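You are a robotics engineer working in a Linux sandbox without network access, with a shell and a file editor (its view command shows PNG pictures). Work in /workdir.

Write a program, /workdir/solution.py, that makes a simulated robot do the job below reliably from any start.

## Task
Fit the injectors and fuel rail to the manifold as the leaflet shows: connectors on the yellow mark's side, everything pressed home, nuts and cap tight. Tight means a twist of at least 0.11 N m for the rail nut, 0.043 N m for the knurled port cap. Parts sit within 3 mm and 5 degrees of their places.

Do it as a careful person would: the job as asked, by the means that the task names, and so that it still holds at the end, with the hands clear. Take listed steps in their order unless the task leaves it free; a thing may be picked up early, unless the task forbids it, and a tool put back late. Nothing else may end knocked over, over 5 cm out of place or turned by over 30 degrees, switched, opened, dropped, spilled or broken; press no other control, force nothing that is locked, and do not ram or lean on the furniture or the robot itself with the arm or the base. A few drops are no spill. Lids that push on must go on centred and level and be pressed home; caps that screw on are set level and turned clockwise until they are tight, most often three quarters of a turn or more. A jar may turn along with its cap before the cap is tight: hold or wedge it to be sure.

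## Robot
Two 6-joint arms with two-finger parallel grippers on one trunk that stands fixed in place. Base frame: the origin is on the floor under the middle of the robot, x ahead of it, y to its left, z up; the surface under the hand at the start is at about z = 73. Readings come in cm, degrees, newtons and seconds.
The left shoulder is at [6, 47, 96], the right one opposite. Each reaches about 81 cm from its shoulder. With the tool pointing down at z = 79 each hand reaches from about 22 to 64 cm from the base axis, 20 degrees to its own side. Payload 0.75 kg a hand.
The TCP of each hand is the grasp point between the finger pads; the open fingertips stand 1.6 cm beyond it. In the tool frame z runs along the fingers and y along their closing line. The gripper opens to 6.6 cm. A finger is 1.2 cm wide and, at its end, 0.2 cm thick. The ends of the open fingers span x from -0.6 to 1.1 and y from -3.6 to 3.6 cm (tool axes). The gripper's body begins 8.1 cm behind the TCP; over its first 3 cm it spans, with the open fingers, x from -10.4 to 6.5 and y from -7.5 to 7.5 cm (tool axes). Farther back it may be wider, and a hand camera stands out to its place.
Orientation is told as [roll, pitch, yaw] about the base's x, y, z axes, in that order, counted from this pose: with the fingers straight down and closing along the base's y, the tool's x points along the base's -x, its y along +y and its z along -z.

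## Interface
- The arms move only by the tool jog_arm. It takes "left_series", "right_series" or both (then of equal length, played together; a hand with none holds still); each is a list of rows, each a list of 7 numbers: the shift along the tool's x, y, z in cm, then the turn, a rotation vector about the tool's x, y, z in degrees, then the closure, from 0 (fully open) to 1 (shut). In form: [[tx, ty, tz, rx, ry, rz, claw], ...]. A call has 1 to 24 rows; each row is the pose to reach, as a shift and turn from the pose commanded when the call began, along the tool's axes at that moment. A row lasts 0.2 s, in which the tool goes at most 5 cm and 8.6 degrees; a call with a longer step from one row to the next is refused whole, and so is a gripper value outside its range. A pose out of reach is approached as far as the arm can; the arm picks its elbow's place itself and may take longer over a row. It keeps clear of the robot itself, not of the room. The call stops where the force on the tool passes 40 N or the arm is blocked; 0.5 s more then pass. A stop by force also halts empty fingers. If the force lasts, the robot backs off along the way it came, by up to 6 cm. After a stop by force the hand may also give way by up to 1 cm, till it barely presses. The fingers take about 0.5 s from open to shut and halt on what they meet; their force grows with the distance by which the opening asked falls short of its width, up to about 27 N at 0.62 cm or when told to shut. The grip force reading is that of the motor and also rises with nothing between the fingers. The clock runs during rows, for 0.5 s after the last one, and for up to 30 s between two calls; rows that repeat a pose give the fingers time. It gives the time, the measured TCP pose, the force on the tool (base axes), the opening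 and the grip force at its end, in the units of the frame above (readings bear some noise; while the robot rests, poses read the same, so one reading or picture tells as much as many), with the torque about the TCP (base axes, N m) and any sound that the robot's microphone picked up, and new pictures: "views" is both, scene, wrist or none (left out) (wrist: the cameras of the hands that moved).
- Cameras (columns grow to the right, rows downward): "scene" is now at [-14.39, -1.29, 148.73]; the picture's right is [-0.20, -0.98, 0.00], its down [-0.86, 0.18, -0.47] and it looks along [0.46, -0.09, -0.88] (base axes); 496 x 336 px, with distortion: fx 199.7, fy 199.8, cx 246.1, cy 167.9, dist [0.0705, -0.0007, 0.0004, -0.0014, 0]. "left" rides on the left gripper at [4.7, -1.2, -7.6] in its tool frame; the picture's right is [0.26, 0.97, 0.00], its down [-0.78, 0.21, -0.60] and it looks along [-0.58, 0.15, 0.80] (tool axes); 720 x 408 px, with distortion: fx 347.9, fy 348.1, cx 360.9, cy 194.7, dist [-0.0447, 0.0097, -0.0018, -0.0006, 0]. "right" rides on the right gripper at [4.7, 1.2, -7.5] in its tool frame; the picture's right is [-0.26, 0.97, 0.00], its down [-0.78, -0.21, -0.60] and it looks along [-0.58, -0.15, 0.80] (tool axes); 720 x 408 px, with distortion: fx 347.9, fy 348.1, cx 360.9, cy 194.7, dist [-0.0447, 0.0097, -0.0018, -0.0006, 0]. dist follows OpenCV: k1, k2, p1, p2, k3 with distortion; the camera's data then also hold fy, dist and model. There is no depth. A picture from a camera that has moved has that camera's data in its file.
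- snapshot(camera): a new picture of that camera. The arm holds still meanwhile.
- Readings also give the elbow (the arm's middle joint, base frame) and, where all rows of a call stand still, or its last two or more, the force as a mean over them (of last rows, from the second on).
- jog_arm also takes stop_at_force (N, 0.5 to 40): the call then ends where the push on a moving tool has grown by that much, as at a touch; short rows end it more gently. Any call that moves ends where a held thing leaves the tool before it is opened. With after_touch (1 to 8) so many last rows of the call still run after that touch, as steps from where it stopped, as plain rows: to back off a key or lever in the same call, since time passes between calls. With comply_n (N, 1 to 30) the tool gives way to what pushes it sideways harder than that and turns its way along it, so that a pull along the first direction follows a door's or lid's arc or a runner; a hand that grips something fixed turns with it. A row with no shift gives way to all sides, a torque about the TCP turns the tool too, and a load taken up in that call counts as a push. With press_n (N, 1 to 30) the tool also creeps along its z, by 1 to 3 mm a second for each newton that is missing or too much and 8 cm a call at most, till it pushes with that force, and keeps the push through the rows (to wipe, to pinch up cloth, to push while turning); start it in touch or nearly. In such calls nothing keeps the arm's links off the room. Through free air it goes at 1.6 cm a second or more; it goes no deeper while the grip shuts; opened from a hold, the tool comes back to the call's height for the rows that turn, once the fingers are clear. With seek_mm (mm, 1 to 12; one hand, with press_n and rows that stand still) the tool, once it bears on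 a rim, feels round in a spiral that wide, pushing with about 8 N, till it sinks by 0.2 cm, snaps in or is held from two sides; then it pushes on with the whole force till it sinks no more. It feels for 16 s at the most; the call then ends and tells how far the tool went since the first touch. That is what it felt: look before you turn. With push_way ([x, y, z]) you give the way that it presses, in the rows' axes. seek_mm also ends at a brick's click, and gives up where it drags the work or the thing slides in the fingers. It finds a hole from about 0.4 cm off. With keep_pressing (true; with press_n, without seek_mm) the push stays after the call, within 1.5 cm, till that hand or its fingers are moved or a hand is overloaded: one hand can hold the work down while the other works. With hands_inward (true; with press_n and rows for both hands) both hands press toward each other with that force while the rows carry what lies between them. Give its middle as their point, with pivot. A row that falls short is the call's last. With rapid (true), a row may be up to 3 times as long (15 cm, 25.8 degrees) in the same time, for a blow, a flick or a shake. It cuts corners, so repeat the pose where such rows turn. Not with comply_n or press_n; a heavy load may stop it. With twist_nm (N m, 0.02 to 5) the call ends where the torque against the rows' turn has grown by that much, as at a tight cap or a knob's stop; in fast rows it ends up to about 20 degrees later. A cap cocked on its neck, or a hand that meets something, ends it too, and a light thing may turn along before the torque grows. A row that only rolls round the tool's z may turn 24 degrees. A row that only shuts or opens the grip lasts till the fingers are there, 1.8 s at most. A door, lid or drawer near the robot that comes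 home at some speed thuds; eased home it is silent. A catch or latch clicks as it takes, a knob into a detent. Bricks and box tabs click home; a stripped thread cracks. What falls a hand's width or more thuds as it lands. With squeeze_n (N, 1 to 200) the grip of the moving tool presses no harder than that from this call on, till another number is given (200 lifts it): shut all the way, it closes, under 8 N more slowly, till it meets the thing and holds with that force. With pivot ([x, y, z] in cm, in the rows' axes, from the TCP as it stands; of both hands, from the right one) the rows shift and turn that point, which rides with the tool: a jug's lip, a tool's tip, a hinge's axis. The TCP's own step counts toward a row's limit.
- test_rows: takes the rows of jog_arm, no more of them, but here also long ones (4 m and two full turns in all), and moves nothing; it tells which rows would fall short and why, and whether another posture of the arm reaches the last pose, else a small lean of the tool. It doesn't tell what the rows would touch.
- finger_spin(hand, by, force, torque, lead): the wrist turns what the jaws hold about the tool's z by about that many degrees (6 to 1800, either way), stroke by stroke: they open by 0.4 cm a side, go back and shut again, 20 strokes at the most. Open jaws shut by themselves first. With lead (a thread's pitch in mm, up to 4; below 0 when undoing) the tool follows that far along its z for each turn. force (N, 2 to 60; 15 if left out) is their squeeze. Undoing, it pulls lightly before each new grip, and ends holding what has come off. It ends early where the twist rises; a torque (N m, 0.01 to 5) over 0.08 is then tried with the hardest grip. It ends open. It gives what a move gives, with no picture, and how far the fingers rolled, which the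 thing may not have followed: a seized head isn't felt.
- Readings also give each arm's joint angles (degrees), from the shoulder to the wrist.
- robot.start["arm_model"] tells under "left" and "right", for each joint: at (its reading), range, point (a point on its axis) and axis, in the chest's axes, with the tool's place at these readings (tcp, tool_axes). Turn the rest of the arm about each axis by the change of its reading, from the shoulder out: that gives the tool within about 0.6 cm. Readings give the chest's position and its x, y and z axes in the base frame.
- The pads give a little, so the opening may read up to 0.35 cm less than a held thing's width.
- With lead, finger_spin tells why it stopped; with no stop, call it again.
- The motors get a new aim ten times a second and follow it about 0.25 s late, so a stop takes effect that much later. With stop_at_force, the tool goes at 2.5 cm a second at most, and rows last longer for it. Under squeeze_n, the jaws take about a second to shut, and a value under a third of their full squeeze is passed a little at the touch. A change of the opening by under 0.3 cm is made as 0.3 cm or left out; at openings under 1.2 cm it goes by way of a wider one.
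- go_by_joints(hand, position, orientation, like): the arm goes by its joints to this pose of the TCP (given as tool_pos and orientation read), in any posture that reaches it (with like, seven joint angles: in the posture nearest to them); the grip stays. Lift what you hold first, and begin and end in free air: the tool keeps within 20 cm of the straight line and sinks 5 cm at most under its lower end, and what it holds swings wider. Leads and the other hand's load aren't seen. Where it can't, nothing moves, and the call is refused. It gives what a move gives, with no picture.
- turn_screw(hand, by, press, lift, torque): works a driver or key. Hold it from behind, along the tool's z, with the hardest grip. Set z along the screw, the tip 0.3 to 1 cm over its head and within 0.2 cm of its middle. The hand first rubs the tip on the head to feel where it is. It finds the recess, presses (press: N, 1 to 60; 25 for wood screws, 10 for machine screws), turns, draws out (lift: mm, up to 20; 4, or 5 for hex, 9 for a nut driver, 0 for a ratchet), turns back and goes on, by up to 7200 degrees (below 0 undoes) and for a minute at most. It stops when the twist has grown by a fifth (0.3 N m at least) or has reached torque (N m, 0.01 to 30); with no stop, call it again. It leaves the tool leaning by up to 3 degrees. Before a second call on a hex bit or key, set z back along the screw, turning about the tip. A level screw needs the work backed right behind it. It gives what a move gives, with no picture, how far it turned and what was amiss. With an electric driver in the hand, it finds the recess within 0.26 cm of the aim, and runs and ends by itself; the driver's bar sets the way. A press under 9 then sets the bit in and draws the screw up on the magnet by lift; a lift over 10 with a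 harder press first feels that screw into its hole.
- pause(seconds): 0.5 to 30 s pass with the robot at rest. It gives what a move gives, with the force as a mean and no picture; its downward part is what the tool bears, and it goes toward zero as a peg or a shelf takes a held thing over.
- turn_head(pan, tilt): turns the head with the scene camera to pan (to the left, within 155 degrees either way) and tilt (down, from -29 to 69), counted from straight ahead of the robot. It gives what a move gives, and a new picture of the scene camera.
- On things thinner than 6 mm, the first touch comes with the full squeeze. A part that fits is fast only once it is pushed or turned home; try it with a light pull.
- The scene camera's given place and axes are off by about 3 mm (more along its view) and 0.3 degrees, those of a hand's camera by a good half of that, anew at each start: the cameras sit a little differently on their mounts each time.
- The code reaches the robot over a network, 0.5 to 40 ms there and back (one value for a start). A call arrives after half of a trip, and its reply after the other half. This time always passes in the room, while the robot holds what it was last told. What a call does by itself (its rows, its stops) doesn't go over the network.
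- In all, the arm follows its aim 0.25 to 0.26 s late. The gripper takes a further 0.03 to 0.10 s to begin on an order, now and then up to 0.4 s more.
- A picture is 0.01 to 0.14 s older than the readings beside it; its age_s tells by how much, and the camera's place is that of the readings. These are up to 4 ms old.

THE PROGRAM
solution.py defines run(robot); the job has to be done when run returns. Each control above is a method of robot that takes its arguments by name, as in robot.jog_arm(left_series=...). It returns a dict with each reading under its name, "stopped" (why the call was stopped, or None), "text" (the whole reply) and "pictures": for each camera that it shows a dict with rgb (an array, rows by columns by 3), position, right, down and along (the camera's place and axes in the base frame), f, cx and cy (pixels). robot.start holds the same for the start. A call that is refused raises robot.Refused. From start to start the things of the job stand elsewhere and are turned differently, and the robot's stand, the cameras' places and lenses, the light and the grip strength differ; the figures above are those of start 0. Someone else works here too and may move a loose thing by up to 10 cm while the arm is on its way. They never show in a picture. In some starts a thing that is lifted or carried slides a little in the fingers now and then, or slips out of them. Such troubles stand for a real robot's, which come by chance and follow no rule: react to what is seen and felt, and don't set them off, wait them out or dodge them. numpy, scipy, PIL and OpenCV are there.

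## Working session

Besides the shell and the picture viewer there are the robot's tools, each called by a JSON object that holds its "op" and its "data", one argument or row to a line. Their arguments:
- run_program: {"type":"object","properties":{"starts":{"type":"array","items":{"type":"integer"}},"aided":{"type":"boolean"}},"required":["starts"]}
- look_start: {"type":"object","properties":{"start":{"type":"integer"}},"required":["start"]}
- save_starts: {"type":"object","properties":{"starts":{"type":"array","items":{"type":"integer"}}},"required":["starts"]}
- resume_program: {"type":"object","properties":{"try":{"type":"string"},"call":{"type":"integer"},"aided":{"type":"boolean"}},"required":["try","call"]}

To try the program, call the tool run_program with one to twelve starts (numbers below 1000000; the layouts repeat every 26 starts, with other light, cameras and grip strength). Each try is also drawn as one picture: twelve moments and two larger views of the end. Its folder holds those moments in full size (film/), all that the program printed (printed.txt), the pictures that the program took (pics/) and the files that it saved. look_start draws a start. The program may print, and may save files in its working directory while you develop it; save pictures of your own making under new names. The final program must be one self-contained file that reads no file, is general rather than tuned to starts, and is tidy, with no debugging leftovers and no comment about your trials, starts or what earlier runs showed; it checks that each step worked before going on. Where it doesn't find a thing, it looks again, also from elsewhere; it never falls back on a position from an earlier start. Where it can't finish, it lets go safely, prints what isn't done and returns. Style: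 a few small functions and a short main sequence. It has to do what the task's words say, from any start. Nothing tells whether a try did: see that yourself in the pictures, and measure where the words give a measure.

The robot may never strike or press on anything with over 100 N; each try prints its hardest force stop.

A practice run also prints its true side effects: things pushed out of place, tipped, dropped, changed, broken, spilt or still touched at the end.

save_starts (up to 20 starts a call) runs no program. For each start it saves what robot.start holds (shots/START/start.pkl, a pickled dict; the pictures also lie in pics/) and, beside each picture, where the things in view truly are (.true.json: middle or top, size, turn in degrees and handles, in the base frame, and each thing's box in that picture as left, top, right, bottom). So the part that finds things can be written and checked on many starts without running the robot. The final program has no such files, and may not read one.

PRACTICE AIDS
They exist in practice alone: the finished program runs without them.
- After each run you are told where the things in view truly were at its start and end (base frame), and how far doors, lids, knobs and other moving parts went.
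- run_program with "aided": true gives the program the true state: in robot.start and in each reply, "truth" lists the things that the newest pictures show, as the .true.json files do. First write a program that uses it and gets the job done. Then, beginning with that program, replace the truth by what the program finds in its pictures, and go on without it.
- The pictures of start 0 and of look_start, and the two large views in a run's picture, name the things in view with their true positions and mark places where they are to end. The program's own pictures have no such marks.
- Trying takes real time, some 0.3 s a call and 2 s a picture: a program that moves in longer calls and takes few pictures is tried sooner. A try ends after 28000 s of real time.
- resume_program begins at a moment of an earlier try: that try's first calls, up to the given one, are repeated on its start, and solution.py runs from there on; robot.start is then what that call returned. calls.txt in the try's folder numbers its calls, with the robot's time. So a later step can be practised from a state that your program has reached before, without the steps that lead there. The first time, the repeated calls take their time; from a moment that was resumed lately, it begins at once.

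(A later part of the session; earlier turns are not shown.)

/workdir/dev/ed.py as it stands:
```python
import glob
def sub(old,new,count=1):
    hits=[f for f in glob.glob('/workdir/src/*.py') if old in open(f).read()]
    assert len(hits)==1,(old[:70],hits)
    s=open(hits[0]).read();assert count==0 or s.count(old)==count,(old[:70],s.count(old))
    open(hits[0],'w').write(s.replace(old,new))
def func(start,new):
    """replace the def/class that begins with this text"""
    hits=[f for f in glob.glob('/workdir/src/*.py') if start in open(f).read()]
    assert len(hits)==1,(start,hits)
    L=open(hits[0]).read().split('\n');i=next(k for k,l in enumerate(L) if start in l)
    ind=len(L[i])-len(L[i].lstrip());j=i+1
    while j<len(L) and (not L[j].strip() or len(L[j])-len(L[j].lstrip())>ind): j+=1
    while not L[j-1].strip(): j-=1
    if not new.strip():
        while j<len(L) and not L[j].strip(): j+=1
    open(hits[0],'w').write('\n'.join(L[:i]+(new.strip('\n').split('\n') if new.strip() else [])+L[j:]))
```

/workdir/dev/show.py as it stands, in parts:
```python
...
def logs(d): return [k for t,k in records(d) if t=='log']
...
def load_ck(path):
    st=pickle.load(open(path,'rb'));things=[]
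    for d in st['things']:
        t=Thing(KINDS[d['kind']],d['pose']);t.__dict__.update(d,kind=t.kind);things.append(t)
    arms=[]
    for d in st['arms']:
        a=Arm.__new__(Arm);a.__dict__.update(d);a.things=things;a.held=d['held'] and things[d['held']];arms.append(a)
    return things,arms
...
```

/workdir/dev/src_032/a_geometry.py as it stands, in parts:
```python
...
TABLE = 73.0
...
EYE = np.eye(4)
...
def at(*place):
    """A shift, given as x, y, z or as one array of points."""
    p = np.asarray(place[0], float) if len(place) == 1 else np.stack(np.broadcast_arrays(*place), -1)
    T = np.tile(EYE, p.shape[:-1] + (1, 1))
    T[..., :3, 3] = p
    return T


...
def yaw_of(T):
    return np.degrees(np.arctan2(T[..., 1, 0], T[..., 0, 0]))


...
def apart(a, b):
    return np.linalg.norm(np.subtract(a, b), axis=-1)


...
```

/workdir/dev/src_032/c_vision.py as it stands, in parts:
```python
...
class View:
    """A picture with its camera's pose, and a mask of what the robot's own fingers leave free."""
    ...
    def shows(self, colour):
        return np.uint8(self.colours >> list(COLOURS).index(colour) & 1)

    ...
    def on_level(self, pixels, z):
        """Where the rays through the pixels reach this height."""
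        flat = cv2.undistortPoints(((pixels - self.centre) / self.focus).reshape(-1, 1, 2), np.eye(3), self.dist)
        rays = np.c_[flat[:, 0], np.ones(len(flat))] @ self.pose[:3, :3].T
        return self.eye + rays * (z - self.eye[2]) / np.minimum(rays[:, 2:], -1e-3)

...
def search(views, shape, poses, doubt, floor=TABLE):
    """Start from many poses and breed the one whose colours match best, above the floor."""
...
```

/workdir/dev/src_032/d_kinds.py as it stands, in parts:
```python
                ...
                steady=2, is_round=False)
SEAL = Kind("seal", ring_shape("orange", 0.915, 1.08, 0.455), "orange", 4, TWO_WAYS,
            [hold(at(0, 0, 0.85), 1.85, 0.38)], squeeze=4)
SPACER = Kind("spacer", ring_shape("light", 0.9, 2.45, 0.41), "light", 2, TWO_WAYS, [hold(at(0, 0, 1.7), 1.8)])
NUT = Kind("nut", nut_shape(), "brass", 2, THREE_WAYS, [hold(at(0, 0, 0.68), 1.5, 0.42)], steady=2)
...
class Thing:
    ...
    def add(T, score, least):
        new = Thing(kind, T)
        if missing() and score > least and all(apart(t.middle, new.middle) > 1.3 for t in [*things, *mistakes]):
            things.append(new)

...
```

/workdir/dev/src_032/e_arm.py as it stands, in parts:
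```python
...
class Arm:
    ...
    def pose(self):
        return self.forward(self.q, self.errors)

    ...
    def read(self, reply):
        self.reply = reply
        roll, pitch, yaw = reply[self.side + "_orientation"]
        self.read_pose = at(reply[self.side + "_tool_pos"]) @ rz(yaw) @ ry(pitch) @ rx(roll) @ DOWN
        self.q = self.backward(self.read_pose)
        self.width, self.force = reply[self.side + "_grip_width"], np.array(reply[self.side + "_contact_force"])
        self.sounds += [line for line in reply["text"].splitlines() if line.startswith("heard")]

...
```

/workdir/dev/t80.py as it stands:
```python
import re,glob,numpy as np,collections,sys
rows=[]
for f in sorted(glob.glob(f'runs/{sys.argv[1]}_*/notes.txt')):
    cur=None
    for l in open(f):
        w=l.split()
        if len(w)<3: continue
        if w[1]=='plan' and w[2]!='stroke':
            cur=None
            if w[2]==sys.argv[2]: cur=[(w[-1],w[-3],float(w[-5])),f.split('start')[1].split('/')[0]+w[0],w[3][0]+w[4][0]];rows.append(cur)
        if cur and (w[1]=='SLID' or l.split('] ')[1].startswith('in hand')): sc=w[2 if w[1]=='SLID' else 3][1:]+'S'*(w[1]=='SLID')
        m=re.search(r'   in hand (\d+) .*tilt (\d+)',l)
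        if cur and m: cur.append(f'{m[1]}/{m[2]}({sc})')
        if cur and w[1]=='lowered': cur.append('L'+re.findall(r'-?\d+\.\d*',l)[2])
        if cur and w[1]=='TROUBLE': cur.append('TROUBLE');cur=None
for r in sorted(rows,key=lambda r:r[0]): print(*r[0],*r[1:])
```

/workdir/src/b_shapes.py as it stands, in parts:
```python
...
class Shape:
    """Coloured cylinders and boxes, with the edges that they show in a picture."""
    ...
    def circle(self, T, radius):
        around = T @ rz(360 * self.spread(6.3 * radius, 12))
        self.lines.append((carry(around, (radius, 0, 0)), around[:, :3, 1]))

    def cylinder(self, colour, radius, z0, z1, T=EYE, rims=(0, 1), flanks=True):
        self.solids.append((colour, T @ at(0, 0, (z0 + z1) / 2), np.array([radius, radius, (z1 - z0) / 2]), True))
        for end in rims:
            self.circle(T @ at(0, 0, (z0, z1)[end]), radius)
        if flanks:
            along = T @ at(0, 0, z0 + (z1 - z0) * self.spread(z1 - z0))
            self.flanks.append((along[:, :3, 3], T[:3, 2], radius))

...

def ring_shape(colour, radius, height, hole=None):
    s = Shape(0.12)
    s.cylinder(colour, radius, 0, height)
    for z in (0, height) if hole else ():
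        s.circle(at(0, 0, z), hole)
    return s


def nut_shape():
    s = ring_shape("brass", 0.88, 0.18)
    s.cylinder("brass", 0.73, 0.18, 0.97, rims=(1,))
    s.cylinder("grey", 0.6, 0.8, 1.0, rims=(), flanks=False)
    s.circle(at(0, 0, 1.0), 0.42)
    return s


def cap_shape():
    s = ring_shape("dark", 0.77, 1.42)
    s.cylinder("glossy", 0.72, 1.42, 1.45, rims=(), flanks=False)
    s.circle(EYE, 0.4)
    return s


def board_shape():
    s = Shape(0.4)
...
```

```bash
cd /workdir && cat > /tmp/e1.py <<'EOF'
exec(open('dev/ed.py').read())
func("def ring_shape", '''
def ring_shape(colour, radius, height, bore):
    s = Shape(0.12, bore)
    s.cylinder(colour, radius, 0, height)
    for z, flare in ((0, 0.06), (0.09, 0), (height - 0.09, 0), (height, 0.06)):
        s.circle(at(0, 0, z), bore + flare)
    return s
''')
func("def nut_shape", '''
def nut_shape():
    s = Shape(0.12, 0.43)
    s.cylinder("brass", 0.91, 0, 0.08)
    s.cylinder("brass", 0.76, 0.08, 0.92, rims=(1,))
    s.cylinder("grey", 0.64, 0.92, 1.01, rims=(1,), flanks=False)
    for z in (0.05, 0.97):
        s.circle(at(0, 0, z), s.bore)
    return s
''')
func("def cap_shape", '''
def cap_shape():
    s = Shape(0.12)
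    s.cylinder("dark", 0.77, 0, 1.42)
    s.cylinder("glossy", 0.72, 1.42, 1.45, rims=(), flanks=False)
    s.circle(EYE, 0.4)
    return s
''')
sub('ring_shape("orange", 0.915, 1.08, 0.455)','ring_shape("orange", 0.925, 1.1, 0.49)')
sub('ring_shape("light", 0.9, 2.45, 0.41)','ring_shape("light", 0.9, 2.5, 0.43)')
EOF
python3 /tmp/e1.py
cat > dev/t87.py <<'EOF'
exec(open('/workdir/dev/show.py').read().split("if __name")[0])
import re,os
# seal history at the ports
for d in sorted(glob.glob(f'runs/{sys.argv[1]}_*')):
    run=os.path.basename(d);L=open(d+'/notes.txt').read().split('\n')
    T={c:rep['truth'] for c,name,kw,rep,ex in logs(run) if 'truth' in rep}
    F={c:rep for c,name,kw,rep,ex in logs(run)}
    kind=None;ev=[]
    for l in L:
        w=l.split()
        if len(w)<3 or not w[0].startswith('['): continue
        try:c=int(w[0][1:-1])
        except: continue
        if w[1]=='plan' and w[2]!='stroke': kind=w[2];pl=' '.join(w[3:4]+w[8:10])
        if kind=='seal' and w[1] in('lowered','pressed','push'): ev.append((c,w[1],' '.join(w[2:])))
        if w[1]=='DONE' and w[2]=='seal':
            xy=eval(re.search(r'true (\[.*?\])',l)[1])
            def st(c):
                ts=[t for t in T[c] if 'seal' in t['name'] and apart(t['centre'][:2],xy)<1.5 and t['centre'][2]<79]
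                return (round(ts[0]['centre'][2]-77.35,2),ts[0]['tilt']) if ts else None
            seq=[];c0=min(e[0] for e in ev)
            for cc in sorted(T):
                if cc>=c0:
                    s=st(cc)
                    if s and (not seq or seq[-1][1]!=s): seq.append((cc,s))
            print(run[4:],pl,[(e[0],e[1][:3]) for e in ev if e[1]!='push'],' '.join(f'{c}:{z}/{t}' for c,(z,t) in seq[:9]))
            ev=[]
EOF
python3 dev/t87.py 032
```

```text
start1 left pitch 22.5 [(194, 'low'), (211, 'pre'), (238, 'pre')] 194:0.45/3 199:0.25/19 216:0.05/1 241:-0.05/0 510:-0.05/1 513:0.05/0
start1 left pitch 30.0 [(280, 'low'), (298, 'pre')] 280:0.45/3 301:0.05/2 582:0.05/3 585:0.05/2 714:0.05/1 931:0.05/0
start1 left pitch 22.5 [(336, 'low'), (355, 'pre')] 336:0.35/11 341:0.25/14 358:0.05/0
start1 left pitch 37.5 [(397, 'low'), (417, 'pre')] 397:0.55/1 405:0.35/9 420:-0.05/0
start13 right pitch 22.5 [(214, 'low'), (229, 'pre')] 214:0.35/10 232:-0.05/0 536:0.05/0
start13 right pitch 22.5 [(301, 'low'), (320, 'pre')] 301:0.45/2 306:0.35/2 323:-0.05/0 603:0.05/0
start13 right pitch 22.5 [(357, 'low'), (375, 'pre')] 357:0.45/2 378:0.05/5 820:0.05/1
start13 right pitch 22.5 [(445, 'low'), (462, 'pre')] 445:0.35/10 450:0.25/17 465:-0.05/0
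start15 left pitch 30.0 [(171, 'low'), (192, 'pre')] 171:0.55/3 176:0.35/3 195:-0.05/0
start15 left pitch 37.5 [(232, 'low'), (255, 'pre')] 232:0.55/1 240:0.35/22 258:0.05/6
start15 left pitch 22.5 [(294, 'low'), (306, 'low'), (327, 'pre')] 294:0.45/3 297:0.55/8 306:0.45/5 312:0.35/6 330:0.05/5
start17 left pitch 22.5 [(182, 'low'), (191, 'low'), (208, 'pre')] 182:0.45/1 191:0.25/19 211:-0.05/0 466:0.05/0 609:-0.05/0
start17 left pitch 7.5 [(245, 'low'), (263, 'pre')] 245:0.35/4 266:-0.05/0 671:0.05/0 700:0.05/1
start17 left pitch 22.5 [(298, 'low'), (314, 'pre')] 298:0.45/3 317:-0.05/0 730:0.05/0
start17 left pitch 30.0 [(352, 'low'), (373, 'pre')] 352:0.45/3 376:0.05/2
start18 left pitch 22.5 [(217, 'low'), (235, 'pre')] 217:0.35/11 222:0.25/17 238:-0.05/0 508:0.05/0
start18 left pitch 30.0 [(269, 'low'), (287, 'pre')] 269:0.45/4 290:-0.05/0 554:0.05/0
start18 left pitch 22.5 [(324, 'low'), (343, 'pre')] 324:0.45/11 329:0.25/21 346:-0.05/0
start18 left pitch 37.5 [(383, 'low'), (407, 'pre')] 383:0.65/12 391:0.35/8 410:-0.05/0
start2 left pitch 22.5 [(211, 'low'), (232, 'pre')] 211:0.45/3 216:0.35/9 235:-0.05/0 514:0.05/0
start2 left pitch 22.5 [(273, 'low'), (291, 'pre')] 273:0.45/2 294:-0.05/0 632:0.05/0
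start2 left pitch 37.5 [(333, 'low'), (354, 'pre')] 333:0.45/2 357:-0.05/0 680:0.05/0
start2 right pitch 22.5 [(421, 'low'), (439, 'pre')] 421:0.45/2 427:0.25/13 442:-0.05/0 762:0.05/1 765:0.05/0 814:-0.05/0
start22 left pitch 22.5 [(193, 'low'), (211, 'pre')] 193:0.45/1 198:0.35/10 214:-0.05/0
start22 left pitch 30.0 [(249, 'low'), (268, 'pre')] 249:0.45/4 254:0.25/15 271:-0.05/0 533:0.05/1
start22 left pitch 30.0 [(312, 'low'), (333, 'pre')] 312:0.45/9 318:0.25/21 336:0.05/6 613:0.05/4 648:0.05/1
start22 right pitch 30.0 [(392, 'low'), (409, 'pre')] 392:0.45/11 398:0.25/21 412:-0.05/0 687:0.05/0
start24 right pitch 15.0 [(179, 'low'), (198, 'pre')] 179:0.55/1 184:0.25/12 201:-0.05/0 447:0.05/0
start24 right pitch 15.0 [(237, 'low'), (255, 'pre')] 237:0.45/2 258:-0.05/0 570:0.05/0
start24 right pitch 22.5 [(288, 'low'), (306, 'pre')] 288:0.35/7 294:0.25/15 309:-0.05/0 659:0.05/0
start24 right pitch 22.5 [(390, 'low'), (409, 'pre')] 390:0.45/2 396:0.35/40
start4 left pitch 37.5 [(208, 'low'), (227, 'pre')] 208:0.45/2 230:-0.05/0 458:-0.05/2 461:0.05/0 559:0.15/4 568:0.15/3 588:0.05/0
start4 left pitch 22.5 [(261, 'low'), (280, 'pre')] 261:0.35/6 266:0.15/12 283:-0.05/0 620:0.05/0 647:-0.05/0
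start4 left pitch 30.0 [(318, 'low'), (339, 'pre')] 318:0.45/4 324:0.25/16 342:0.05/2 682:-0.05/3 685:0.05/1 728:0.05/0
start4 right pitch 22.5 [(405, 'low'), (420, 'pre')] 405:0.45/2 423:0.05/4 802:0.05/1
start5 left pitch 37.5 [(158, 'low'), (183, 'pre')] 158:0.55/2 167:0.25/13 186:-0.05/0
start5 left pitch 30.0 [(220, 'low'), (242, 'pre')] 220:0.45/2 245:-0.05/0
start8 right pitch 30.0 [(184, 'low'), (204, 'pre')] 184:0.35/8 207:-0.05/0
start8 right pitch 22.5 [(260, 'low'), (280, 'pre')] 260:0.45/2 265:0.45/3 283:-0.05/0
start8 right pitch 22.5 [(349, 'low'), (365, 'pre')] 349:0.45/1 368:0.25/14
start9 left pitch 30.0 [(167, 'low'), (187, 'pre')] 167:0.45/3 190:-0.05/0
start9 left pitch 45.0 [(227, 'low'), (247, 'pre')] 227:0.45/1 250:0.05/6
start9 right pitch 37.5 [(287, 'low'), (306, 'pre')] 287:0.45/1 292:0.25/13 309:-0.05/0
```

```bash
cd /workdir && for d in runs/032_*; do echo $d $(tail -1 $d/notes.txt) $(ls $d/pics | wc -l); done; grep CHECKPOINT runs/032_start2/notes.txt; ls -l --time-style=full-iso runs/032_start2/ck_* | awk '{print $7,$9}' | sort | head -30; python3 dev/t80.py 032 injector | tail -30
```

```text
runs/032_start1 [1441] cpu 674.01 736
runs/032_start13 [1600] cpu 233.0 584
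runs/032_start15 [870] cpu 150.91 482
runs/032_start17 [1390] cpu 1140.53 764
runs/032_start18 [1147] cpu 158.33 610
runs/032_start2 [1667] cpu 182.46 552
runs/032_start22 [1572] cpu 171.95 534
runs/032_start24 [1453] cpu 170.42 530
runs/032_start4 [1537] cpu 178.7 552
runs/032_start5 [743] cpu 159.02 422
runs/032_start8 [429] cpu 98.09 210
runs/032_start9 [939] cpu 235.17 538
[141] CHECKPOINT before nut cpu 77
[175] CHECKPOINT before seal cpu 82
[235] CHECKPOINT before seal cpu 84
[294] CHECKPOINT before seal cpu 87
[357] CHECKPOINT before seal cpu 90
[442] CHECKPOINT before injector cpu 95
[481] CHECKPOINT trouble cpu 108
[545] CHECKPOINT before injector cpu 115
[642] CHECKPOINT before injector cpu 130
[724] CHECKPOINT before injector cpu 139
[814] CHECKPOINT before spacer cpu 151
[858] CHECKPOINT before spacer cpu 154
[912] CHECKPOINT before rail cpu 156
[1000] CHECKPOINT before nut cpu 161
[1287] CHECKPOINT before nut cpu 166
[1457] CHECKPOINT before regulator cpu 169
[1506] CHECKPOINT before cap cpu 176
09:53:05.070335278 runs/032_start2/ck_141.pkl
09:55:03.944526265 runs/032_start2/ck_175.pkl
09:58:11.785123874 runs/032_start2/ck_235.pkl
10:01:09.251722293 runs/032_start2/ck_294.pkl
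10:04:23.771173549 runs/032_start2/ck_357.pkl
10:08:20.909570198 runs/032_start2/ck_442.pkl
10:10:32.428550637 runs/032_start2/ck_481.pkl
10:14:18.512187650 runs/032_start2/ck_545.pkl
10:19:14.496174358 runs/032_start2/ck_642.pkl
10:23:58.192161618 runs/032_start2/ck_724.pkl
10:28:52.222596516 runs/032_start2/ck_814.pkl
10:31:20.414036015 runs/032_start2/ck_858.pkl
10:33:50.050376072 runs/032_start2/ck_912.pkl
10:38:15.470842643 runs/032_start2/ck_1000.pkl
10:59:40.895602241 runs/032_start2/ck_1287.pkl
11:11:33.551725579 runs/032_start2/ck_1457.pkl
11:13:52.021524786 runs/032_start2/ck_1506.pkl
w1.25s0 True 37.5 22[452] rd 89/90(.83) 1/2(.58) 0/1(.62) 1/1(.7) L0.81
w1.25s0 True 37.5 22[584] ld 84/90(.61) 6/7(.41) 0/1(.53) 2/3(.5) L0.96
w1.25s0 True 37.5 24[517] rd 90/90(.64) 1/0(.7) 0/0(.7) 1/1(.75) L0.83
w1.25s0 True 37.5 24[620] rd 89/90(.52) 2/1(.57) 1/1(.63) 0/2(.61) L0.84
w1.25s0 True 45.0 1[756] ld 90/90(.49) 0/1(.54) 0/1(.55) 2/2(.57) L0.79
w1.25s0 True 45.0 13[504] rd 90/90(.55) 1/1(.52) 0/1(.57) 0/3(.6) L0.82
w1.25s0 True 45.0 17[527] ld 89/89(.56) 2/46(.5) 11/0(.14S) 5/2(.44S) L1.05 16/0(.33S) 4/0(.27) L0.92 3/0(.34) 11/0(.36S) L0.67
w1.25s0 True 45.0 18[524] ld 90/90(.56) 1/1(.43S) 1/1(.56) 1/1(.59) L0.31
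w1.25s0 True 45.0 2[583] rd 89/90(.68) 1/1(.71) 0/1(.72) 0/1(.72) L0.45
w1.25s0 True 45.0 22[655] ld 89/90(.8) 2/2(.56) 1/2(.59) 1/1(.59) L0.72
w1.25s0 True 45.0 24[419] ld 90/90(.54) 1/1(.65) 0/1(.6) 1/1(.61) L0.61
w1.25s0 True 45.0 4[653] ld 90/90(.72) 2/2(.63) 1/1(.66) 4/4(.67) L1.75 4/5(.63) 1/1(.62) L0.95
w1.25s0 True 52.5 13[574] rd 72/72(.72) 1/1(.61) 0/0(.63) 1/1(.69) L0.86
w1.25s0 True 52.5 13[798] rd 90/90(.61) 1/1(.57) 1/1(.58) 1/1(.64) L0.94
w1.25s0 True 52.5 17[706] ld 91/90(.55) 2/2(.6) 1/1(.61) 1/0(.63) L0.85 TROUBLE
w1.25s0 True 52.5 18[464] ld 91/90(.81) 1/1(.63) 0/1(.64) 1/1(.69) L0.78
w1.25s0 True 52.5 2[487] ld 90/90(.55) 1/1(.6) 1/0(.58) 1/2(.62) L0.88
w1.25s0 True 52.5 24[725] rd 90/90(.79) 2/1(.76) 1/1(.75) 0/1(.78) L0.87
w1.25s0 True 52.5 4[595] ld 91/90(.63) 2/2(.58) 1/1(.59) 0/1(.58) L0.86
w1.25s0 True 60.0 1[477] ld 89/90(.81) 1/1(.66) 0/0(.7) 3/4(.64) L1.71 3/3(.71) 1/1(.69) L1.12
w1.25s0 True 60.0 13[636] rd 90/90(.75) 2/2(.64) 1/1(.69) 2/2(.61) L1.06
w1.25s0 True 60.0 2[731] ld 90/90(.83) 1/1(.75) 0/1(.69) 0/0(.69) L1.82 1/1(.66) 1/0(.61) L1.01
w1.25s0 True 60.0 4[431] ld 62/61(.45) 1/1(.67) 1/1(.7) 3/3(.68) L1.6 2/2(.69) 1/1(.68) L0.76 TROUBLE
w1.25s0 True 60.0 4[735] ld 90/90(.77) 2/2(.63) 1/0(.66) 2/2(.59) L0.94
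w1.25s0 True 67.5 2[450] lr 89/90(.86) 90/91(.85)
w1.25s0 True 90.0 17[383] rr 89/90(.69) 90/90(.81)
w1.65s0 False 90.0 24[590] lr 91/90(.79) 90/90(.83)
w1.65s0 True 90.0 2[552] lr 89/90(.97) 90/91(.99)
w1.65s0 True 97.5 17[499] lr 89/91(.83) 91/91(.92)
w1.65s19 True 123.88 1[934] rr TROUBLE
```

```bash
cd /workdir && ls runs/032_start2/pics | grep scene; cat runs/032_start2/pics/$(ls runs/032_start2/pics | grep 'scene.json' | tail -1); echo; cat dev/t26.py; cat dev/hard.sh; cat dev/t61.py | head -40; cat dev/t84.py; cat dev/mkseat.py
```

```text
000_scene.json
000_scene.png
004_scene.json
004_scene.png
{"position": [-13.01, -0.01, 150.2], "right": [-0.0013, -1.0, 0.0], "down": [-0.7671, 0.001, -0.6415], "along": [0.6415, -0.0008, -0.7671], "f": 230.4, "cx": 246.1, "cy": 167.9, "fy": 230.6, "dist": [0.0705, -0.0007, 0.0004, -0.0014, 0], "model": "radial", "age_s": 0.024}
exec(open('/workdir/dev/lib.py').read())
import os
def setup(d):
    o,views,things=loadrun(d);fn=f'runs/{d}/found.pkl';K={k.name:k for k in LOOSE}
    things+=[Thing(K[n],T) for n,T in pickle.load(open(fn,'rb'))]
    return things,fakearms(o,things)
def load_ck(path):
    st=pickle.load(open(path,'rb'))
    KINDS={k.name:k for k in LOOSE+(MANIFOLD,LEAFLET,base_plate().kind)}
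    things=[]
    for d in st['things']:
        t=Thing(KINDS[d['kind']],d['pose']);t.__dict__.update(d,kind=t.kind);things.append(t)
    arms=[]
    for d in st['arms']:
        a=Arm.__new__(Arm);a.__dict__.update(d);a.things=things;a.held=d['held'] and things[d['held']];arms.append(a)
    return things,arms
def tight(m,t):
    T=m.source@m.grip;r=m.arm.room(T[None],m.width+SLACK,[t])[0];g=m.arm.margin(T)
    if r<-0.05 or g<6: out.append(f'<room {r:.2f} margin {g:.0f} lean {180-tilt_of(T):.0f}>')
if __name__=='__main__':
  only=[a for a in sys.argv[1:] if a.isalpha()]
  for d in [a for a in sys.argv[1:] if not a.isalpha()]:
    things,arms=load_ck(d) if d.endswith('pkl') else setup(d);M=things[1].pose;print('==',d,M[:2,3])
    out=[];note=lambda *a:out.append(f'{a[2][0]}{a[3][0]} {a[5]:.1f}+{a[6]:.1f} p{a[8]:.0f}{"T" if a[10] else "u"}{a[12] if a[12][-2:]!="s0" else ""}' if a[0]=='plan' else '' if a[0]=='find' else f'S{a[1][0]}{a[2]:.1f} p{a[3]:.0f} n{a[4]}')
    for step in STEPS[4:]:
        for t in things:
            if t.kind is step.kind and is_cramped(arms,t,Thing(RAIL,M@RAIL_SEAT[0])):
                try: m=plan(arms,t,M@step.seats[0],by_table=True);tight(m,t);t.pose=m.target
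                except Trouble: out.append('FAIL')
                print('early',t.kind.name,out);out.clear()
    for step in STEPS:
        k=step.kind;t0=time.time()
        for g in sorted(M@step.seats,key=lambda T:abs(T[1,3])):
            mine=[t for t in things if t.kind is k and not t.fitted]
            if not mine: out.append('MISSING');continue
            t=min(mine,key=lambda t:apart(t.middle,g[:3,3]))
            if not only or k.name in only:
              for n in range(4):
                try: m=plan(arms,t,g,stroke=60*(k in(NUT,CAP)));Q,done=m.target,m.is_last;tight(m,t)
                except Trouble as e: out.append(f'FAIL{t.middle.round()}{t.pose[:3,2].round(1)}');break
                t.pose=Q
                if done: break
              if k is INJECTOR: out.append(f'y{yaw_of(t.pose):.0f}')
            t.pose=g;t.fitted=True
            if k in (NUT,CAP,INJECTOR) and (not only or k.name in only):
                try: plan_stroke(type('B',(),dict(arms=arms,busy=None)),t,-120)
                except Trouble: out.append('NOSTROKE')
            out.append('|')
        if not only or k.name in only: print(f'{k.name:9}',' '.join(out),round(time.time()-t0,1))
        out.clear()
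cd /workdir; ck() { ls runs/030_start$1/ck_*; }
(python3 dev/t26.py $(ck 2) $(ck 21) regulator; python3 dev/t26.py $(ck 13) $(ck 19) nut;  python3 dev/t26.py $(ck 18) $(ck 6) runs/029_start5/ck_82.pkl runs/029_start1/ck_105.pkl runs/029_start4/ck_104.pkl cap; python3 dev/t26.py $(ck 9) injector ) > /tmp/a.txt 2>&1 &
python3 dev/t26.py $(ck 24) runs/029_start8/ck_101.pkl injector rail > /tmp/b.txt 2>&1; wait;  cat /tmp/a.txt /tmp/b.txt | sed -E 's/ S[lr][0-9.]+ p[0-9]+ n8//g' | cut -c1-300 | head -50
# survey benchmark
exec(open('/workdir/dev/show.py').read().split("if __name")[0])
import re
cv2.setNumThreads(1)
def note(*a): N.append(f"{a[1][:3]}{a[4]}")
for run in sys.argv[1:]:
    cks=sorted(glob.glob(f'runs/{run}/ck_*'),key=lambda f:int(re.search(r'ck_(\d+)',f)[1]))
    if not cks: continue
    c0=int(re.search(r'ck_(\d+)',cks[0])[1]);things,arms=load_ck(cks[0]);things=things[:3];N=[]
    vs=kept(run,range(c0+1));TR={}
    for v in vs:
        A=arms[v.side=='right'];v.pose=A.forward(v.q,A.errors)@A.mount
        for t in v.truth: TR[(t['name'],*np.round(t['centre']))]=t
    vs=[v for i,v in enumerate(vs) if i==0 or np.abs(v.q-vs[i-1].q).max()>.5]
    t0=time.process_time()
    for kind in LOOSE: find(kind,vs,things)
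    TR=[(NAMES[t['name']],np.array(t['centre']),t['tilt']) for t in TR.values() if t['name'] in NAMES] or truth(int(run.split('start')[1]))
    E=[]
    for t in things[3:]:
        c=[(t.middle-x[1],x[2]) for x in TR if x[0]==t.kind.name]
        if c: E.append((t,*min(c,key=lambda e:np.linalg.norm(e[0]))))
    off=np.median([e[1] for e in E],0)
    print(run,len(vs),len(things)-3,'%.0fs'%(time.process_time()-t0),off,*N)
    for t,e,tilt in E:
        if apart(e,off)>0.5 or abs(tilt_of(t.pose)-tilt)>8: print('    BAD',t.kind.name,t.middle,e-off,round(tilt_of(t.pose)),tilt)
exec(open('/workdir/dev/show.py').read().split("if __name")[0])
cv2.setNumThreads(1)
def note(*a):pass
E=[]
for k in pickle.load(open('dev/seat.pkl','rb')):
    v=toview(k);b=Bench.__new__(Bench);b.things=things_of(v)
    home=sense_shift(b,v,INJECTOR,v.seat[:3,3])@v.seat
    g=v.yaw+RANDOM.uniform(-10,10)
    T,m=max((fit_edges([v],INJECTOR.shape,lifted(0.1,home)@rz(g+a),(0.7,0.7,4,0.05,0.05,0.1),carry(home,1.5*UP)) for a in(-8,0,8)),key=score_of)
    p,_,c=INJECTOR.shape.skin;p=p[c==list(COLOURS).index('green')]
    vis=v.sees(carry(T,p)).mean();ang=np.degrees(np.arccos(unit(v.eye-carry(T,5*UP))[2]))
    E.append((vis,ang,apart(v.eye,carry(T,5*UP)),m,(yaw_of(inv(home)@T)-v.yaw+180)%360-180))
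E=np.array(E);print(np.abs(E[:,4]).mean(),E[:,4].mean());print(E[np.argsort(-np.abs(E[:,4]))[:20]])
for lo,hi in((0,15),(15,30),(30,45),(45,90)): s=(E[:,1]>lo)&(E[:,1]<=hi)&(E[:,0]>0.9);print(lo,s.sum(),E[s,4].std(),E[s,3].min())
exec(open('/workdir/dev/show.py').read().split("if __name")[0])
out=[]
for run in sorted(glob.glob('runs/032_*')):
    run=run[5:]
    for t,k in records(run):
        if t!='view' or k['held'] or k['call']<170: continue
        M=[T for n,T,f in k['things'] if n=='manifold'][0]
        for seat in M@STEPS[1].seats:
            tr=[x for x in k['truth'] if x['name'].endswith('injector') and apart(x['centre'],carry(seat,(0,0,3.5)))<2.6 and x['tilt']<5]
            top=carry(seat,(0,0,6.3))
            if tr and apart(top,k['pose'][:3,3])<17 and k['width']>2 and not any(n=='rail' and f for n,T,f in k['things']) and toview(k).sees(carry(seat@rz(tr[0]['yaw']+90),[(-2,0,4.8),(0,0,7)])).all():
                out.append(dict(k,run=run,seat=seat,yaw=tr[0]['yaw']+90,z=tr[0]['foot_top_z'][0]-76.1))
pickle.dump(out,open('dev/seat.pkl','wb'));print(len(out))
```

```bash
cd /workdir && cat > dev/t88.py <<'EOF'
exec(open('/workdir/dev/show.py').read().split("if __name")[0])
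from scipy.spatial import ConvexHull
import re
def find_table(view):
    _, labels, stats, _ = cv2.connectedComponentsWithStats(cv2.erode(view.shows("table"), np.ones((5, 5))))
    areas = stats[:, cv2.CC_STAT_AREA]
    pixels = np.argwhere((areas[labels] > 0.2 * areas[1:].max()) & (labels > 0))[:, ::-1]
    return ConvexHull(view.on_level(pixels, TABLE)[:, :2]),pixels
ims=[];done=set()
for d in sorted(glob.glob('runs/032_*'))+sorted(glob.glob('runs/030_*'))+sorted(glob.glob('runs/029_*')):
    s=int(d.split('start')[1])
    if s in done: continue
    done.add(s)
    f=sorted(glob.glob(d+'/pics/*_scene.json'))[-1];j=json.load(open(f));j['rgb']=cv2.imread(f[:-4]+'png')[...,::-1].copy()
    v=View(j);H,px=find_table(v);P=H.points[H.vertices]
    M=load_ck(sorted(glob.glob(d+'/ck_*'),key=lambda f:int(re.search(r'ck_(\d+)',f)[1]))[0])[0] if glob.glob(d+'/ck_*') else None
    ins=lambda p:-(p[...,:2]@H.equations[:,:2].T+H.equations[:,2]).max(-1)
    print(s,P.min(0),P.max(0),*((P.min(0)-M[1].pose[:2,3],P.max(0)-M[1].pose[:2,3],round(yaw_of(M[1].pose)),round(min(ins(t.middle) for t in M[3:]),1)) if M else ()))
    im=v.rgb.copy();cv2.polylines(im,[px[H.vertices].astype(np.int32)],True,(255,0,255));ims.append(cv2.resize(im,None,fx=.62,fy=.62,interpolation=cv2.INTER_AREA))
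ims+=[0*ims[0]]*(-len(ims)%5)
cv2.imwrite('v/o.jpg',np.vstack([np.hstack(ims[i:i+5]) for i in range(0,len(ims),5)])[...,::-1],[1,88])
EOF
python3 dev/t88.py
```

```text
1 [ 24.38 -60.98] [94.47 60.53] [-21.83 -60.85] [48.25 60.67] 0 6.2
13 [ 20.44 -84.58] [90.54 36.41] [-21.58 -60.36] [48.52 60.62] -1 2.0
15 [ 31.12 -60.63] [103.84  60.28] [-24.9  -60.62] [47.82 60.29] 0 3.7
17 [ 22.51 -61.13] [84.98 60.48] [-13.61 -60.96] [48.86 60.65] 0 0.5
18 [ 24.58 -61.6 ] [97.75 61.36] [-23.02 -61.51] [50.15 61.45] 0 6.6
2 [ 25.18 -66.04] [96.61 56.29] [-22.23 -61.06] [49.19 61.27] -1 6.2
22 [ 22.86 -66.34] [91.69 56.68] [-19.05 -61.41] [49.79 61.61] 0 5.9
24 [ 19.75 -85.53] [90.52 36.07] [-21.39 -60.48] [49.38 61.12] 3 3.3
4 [ 23.48 -65.97] [92.21 56.54] [-18.8  -61.35] [49.94 61.16] 0 1.1
5 [ 32.6 -61.4] [105.63  61.64] [-24.39 -61.66] [48.64 61.38] 0 9.8
8 [ 20.32 -85.9 ] [90.78 35.92] [-21.91 -60.95] [48.55 60.87] 0 2.1
9 [ 29.47 -70.56] [104.93  51.54] [-27.01 -60.99] [48.45 61.11] 1 9.3
16 [ 23.27 -65.86] [91.   56.49] [-18.9  -61.08] [48.82 61.27] -1 1.1
19 [ 25.09 -70.24] [95.6  51.49] [-21.99 -60.71] [48.53 61.01] 0 4.9
21 [ 24.87 -70.33] [95.43 51.59] [-21.99 -60.93] [48.58 61.  ] 0 10.4
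23 [ 24.99 -59.95] [95.11 61.85] [-21.65 -60.72] [48.47 61.08] 0 4.4
25 [ 29.42 -70.86] [101.79  52.18] [-22.62 -61.27] [49.75 61.76] 0 6.6
6 [ 21.63 -71.23] [90.51 50.82] [-20.08 -61.23] [48.81 60.82] -1 8.7
12 [ 20.65 -85.95] [90.89 36.17] [-21.66 -61.4 ] [48.58 60.71] 0 3.7
26 [ 25.45 -65.44] [97.25 57.68] [-21.97 -61.48] [49.84 61.64] 0 6.6
```

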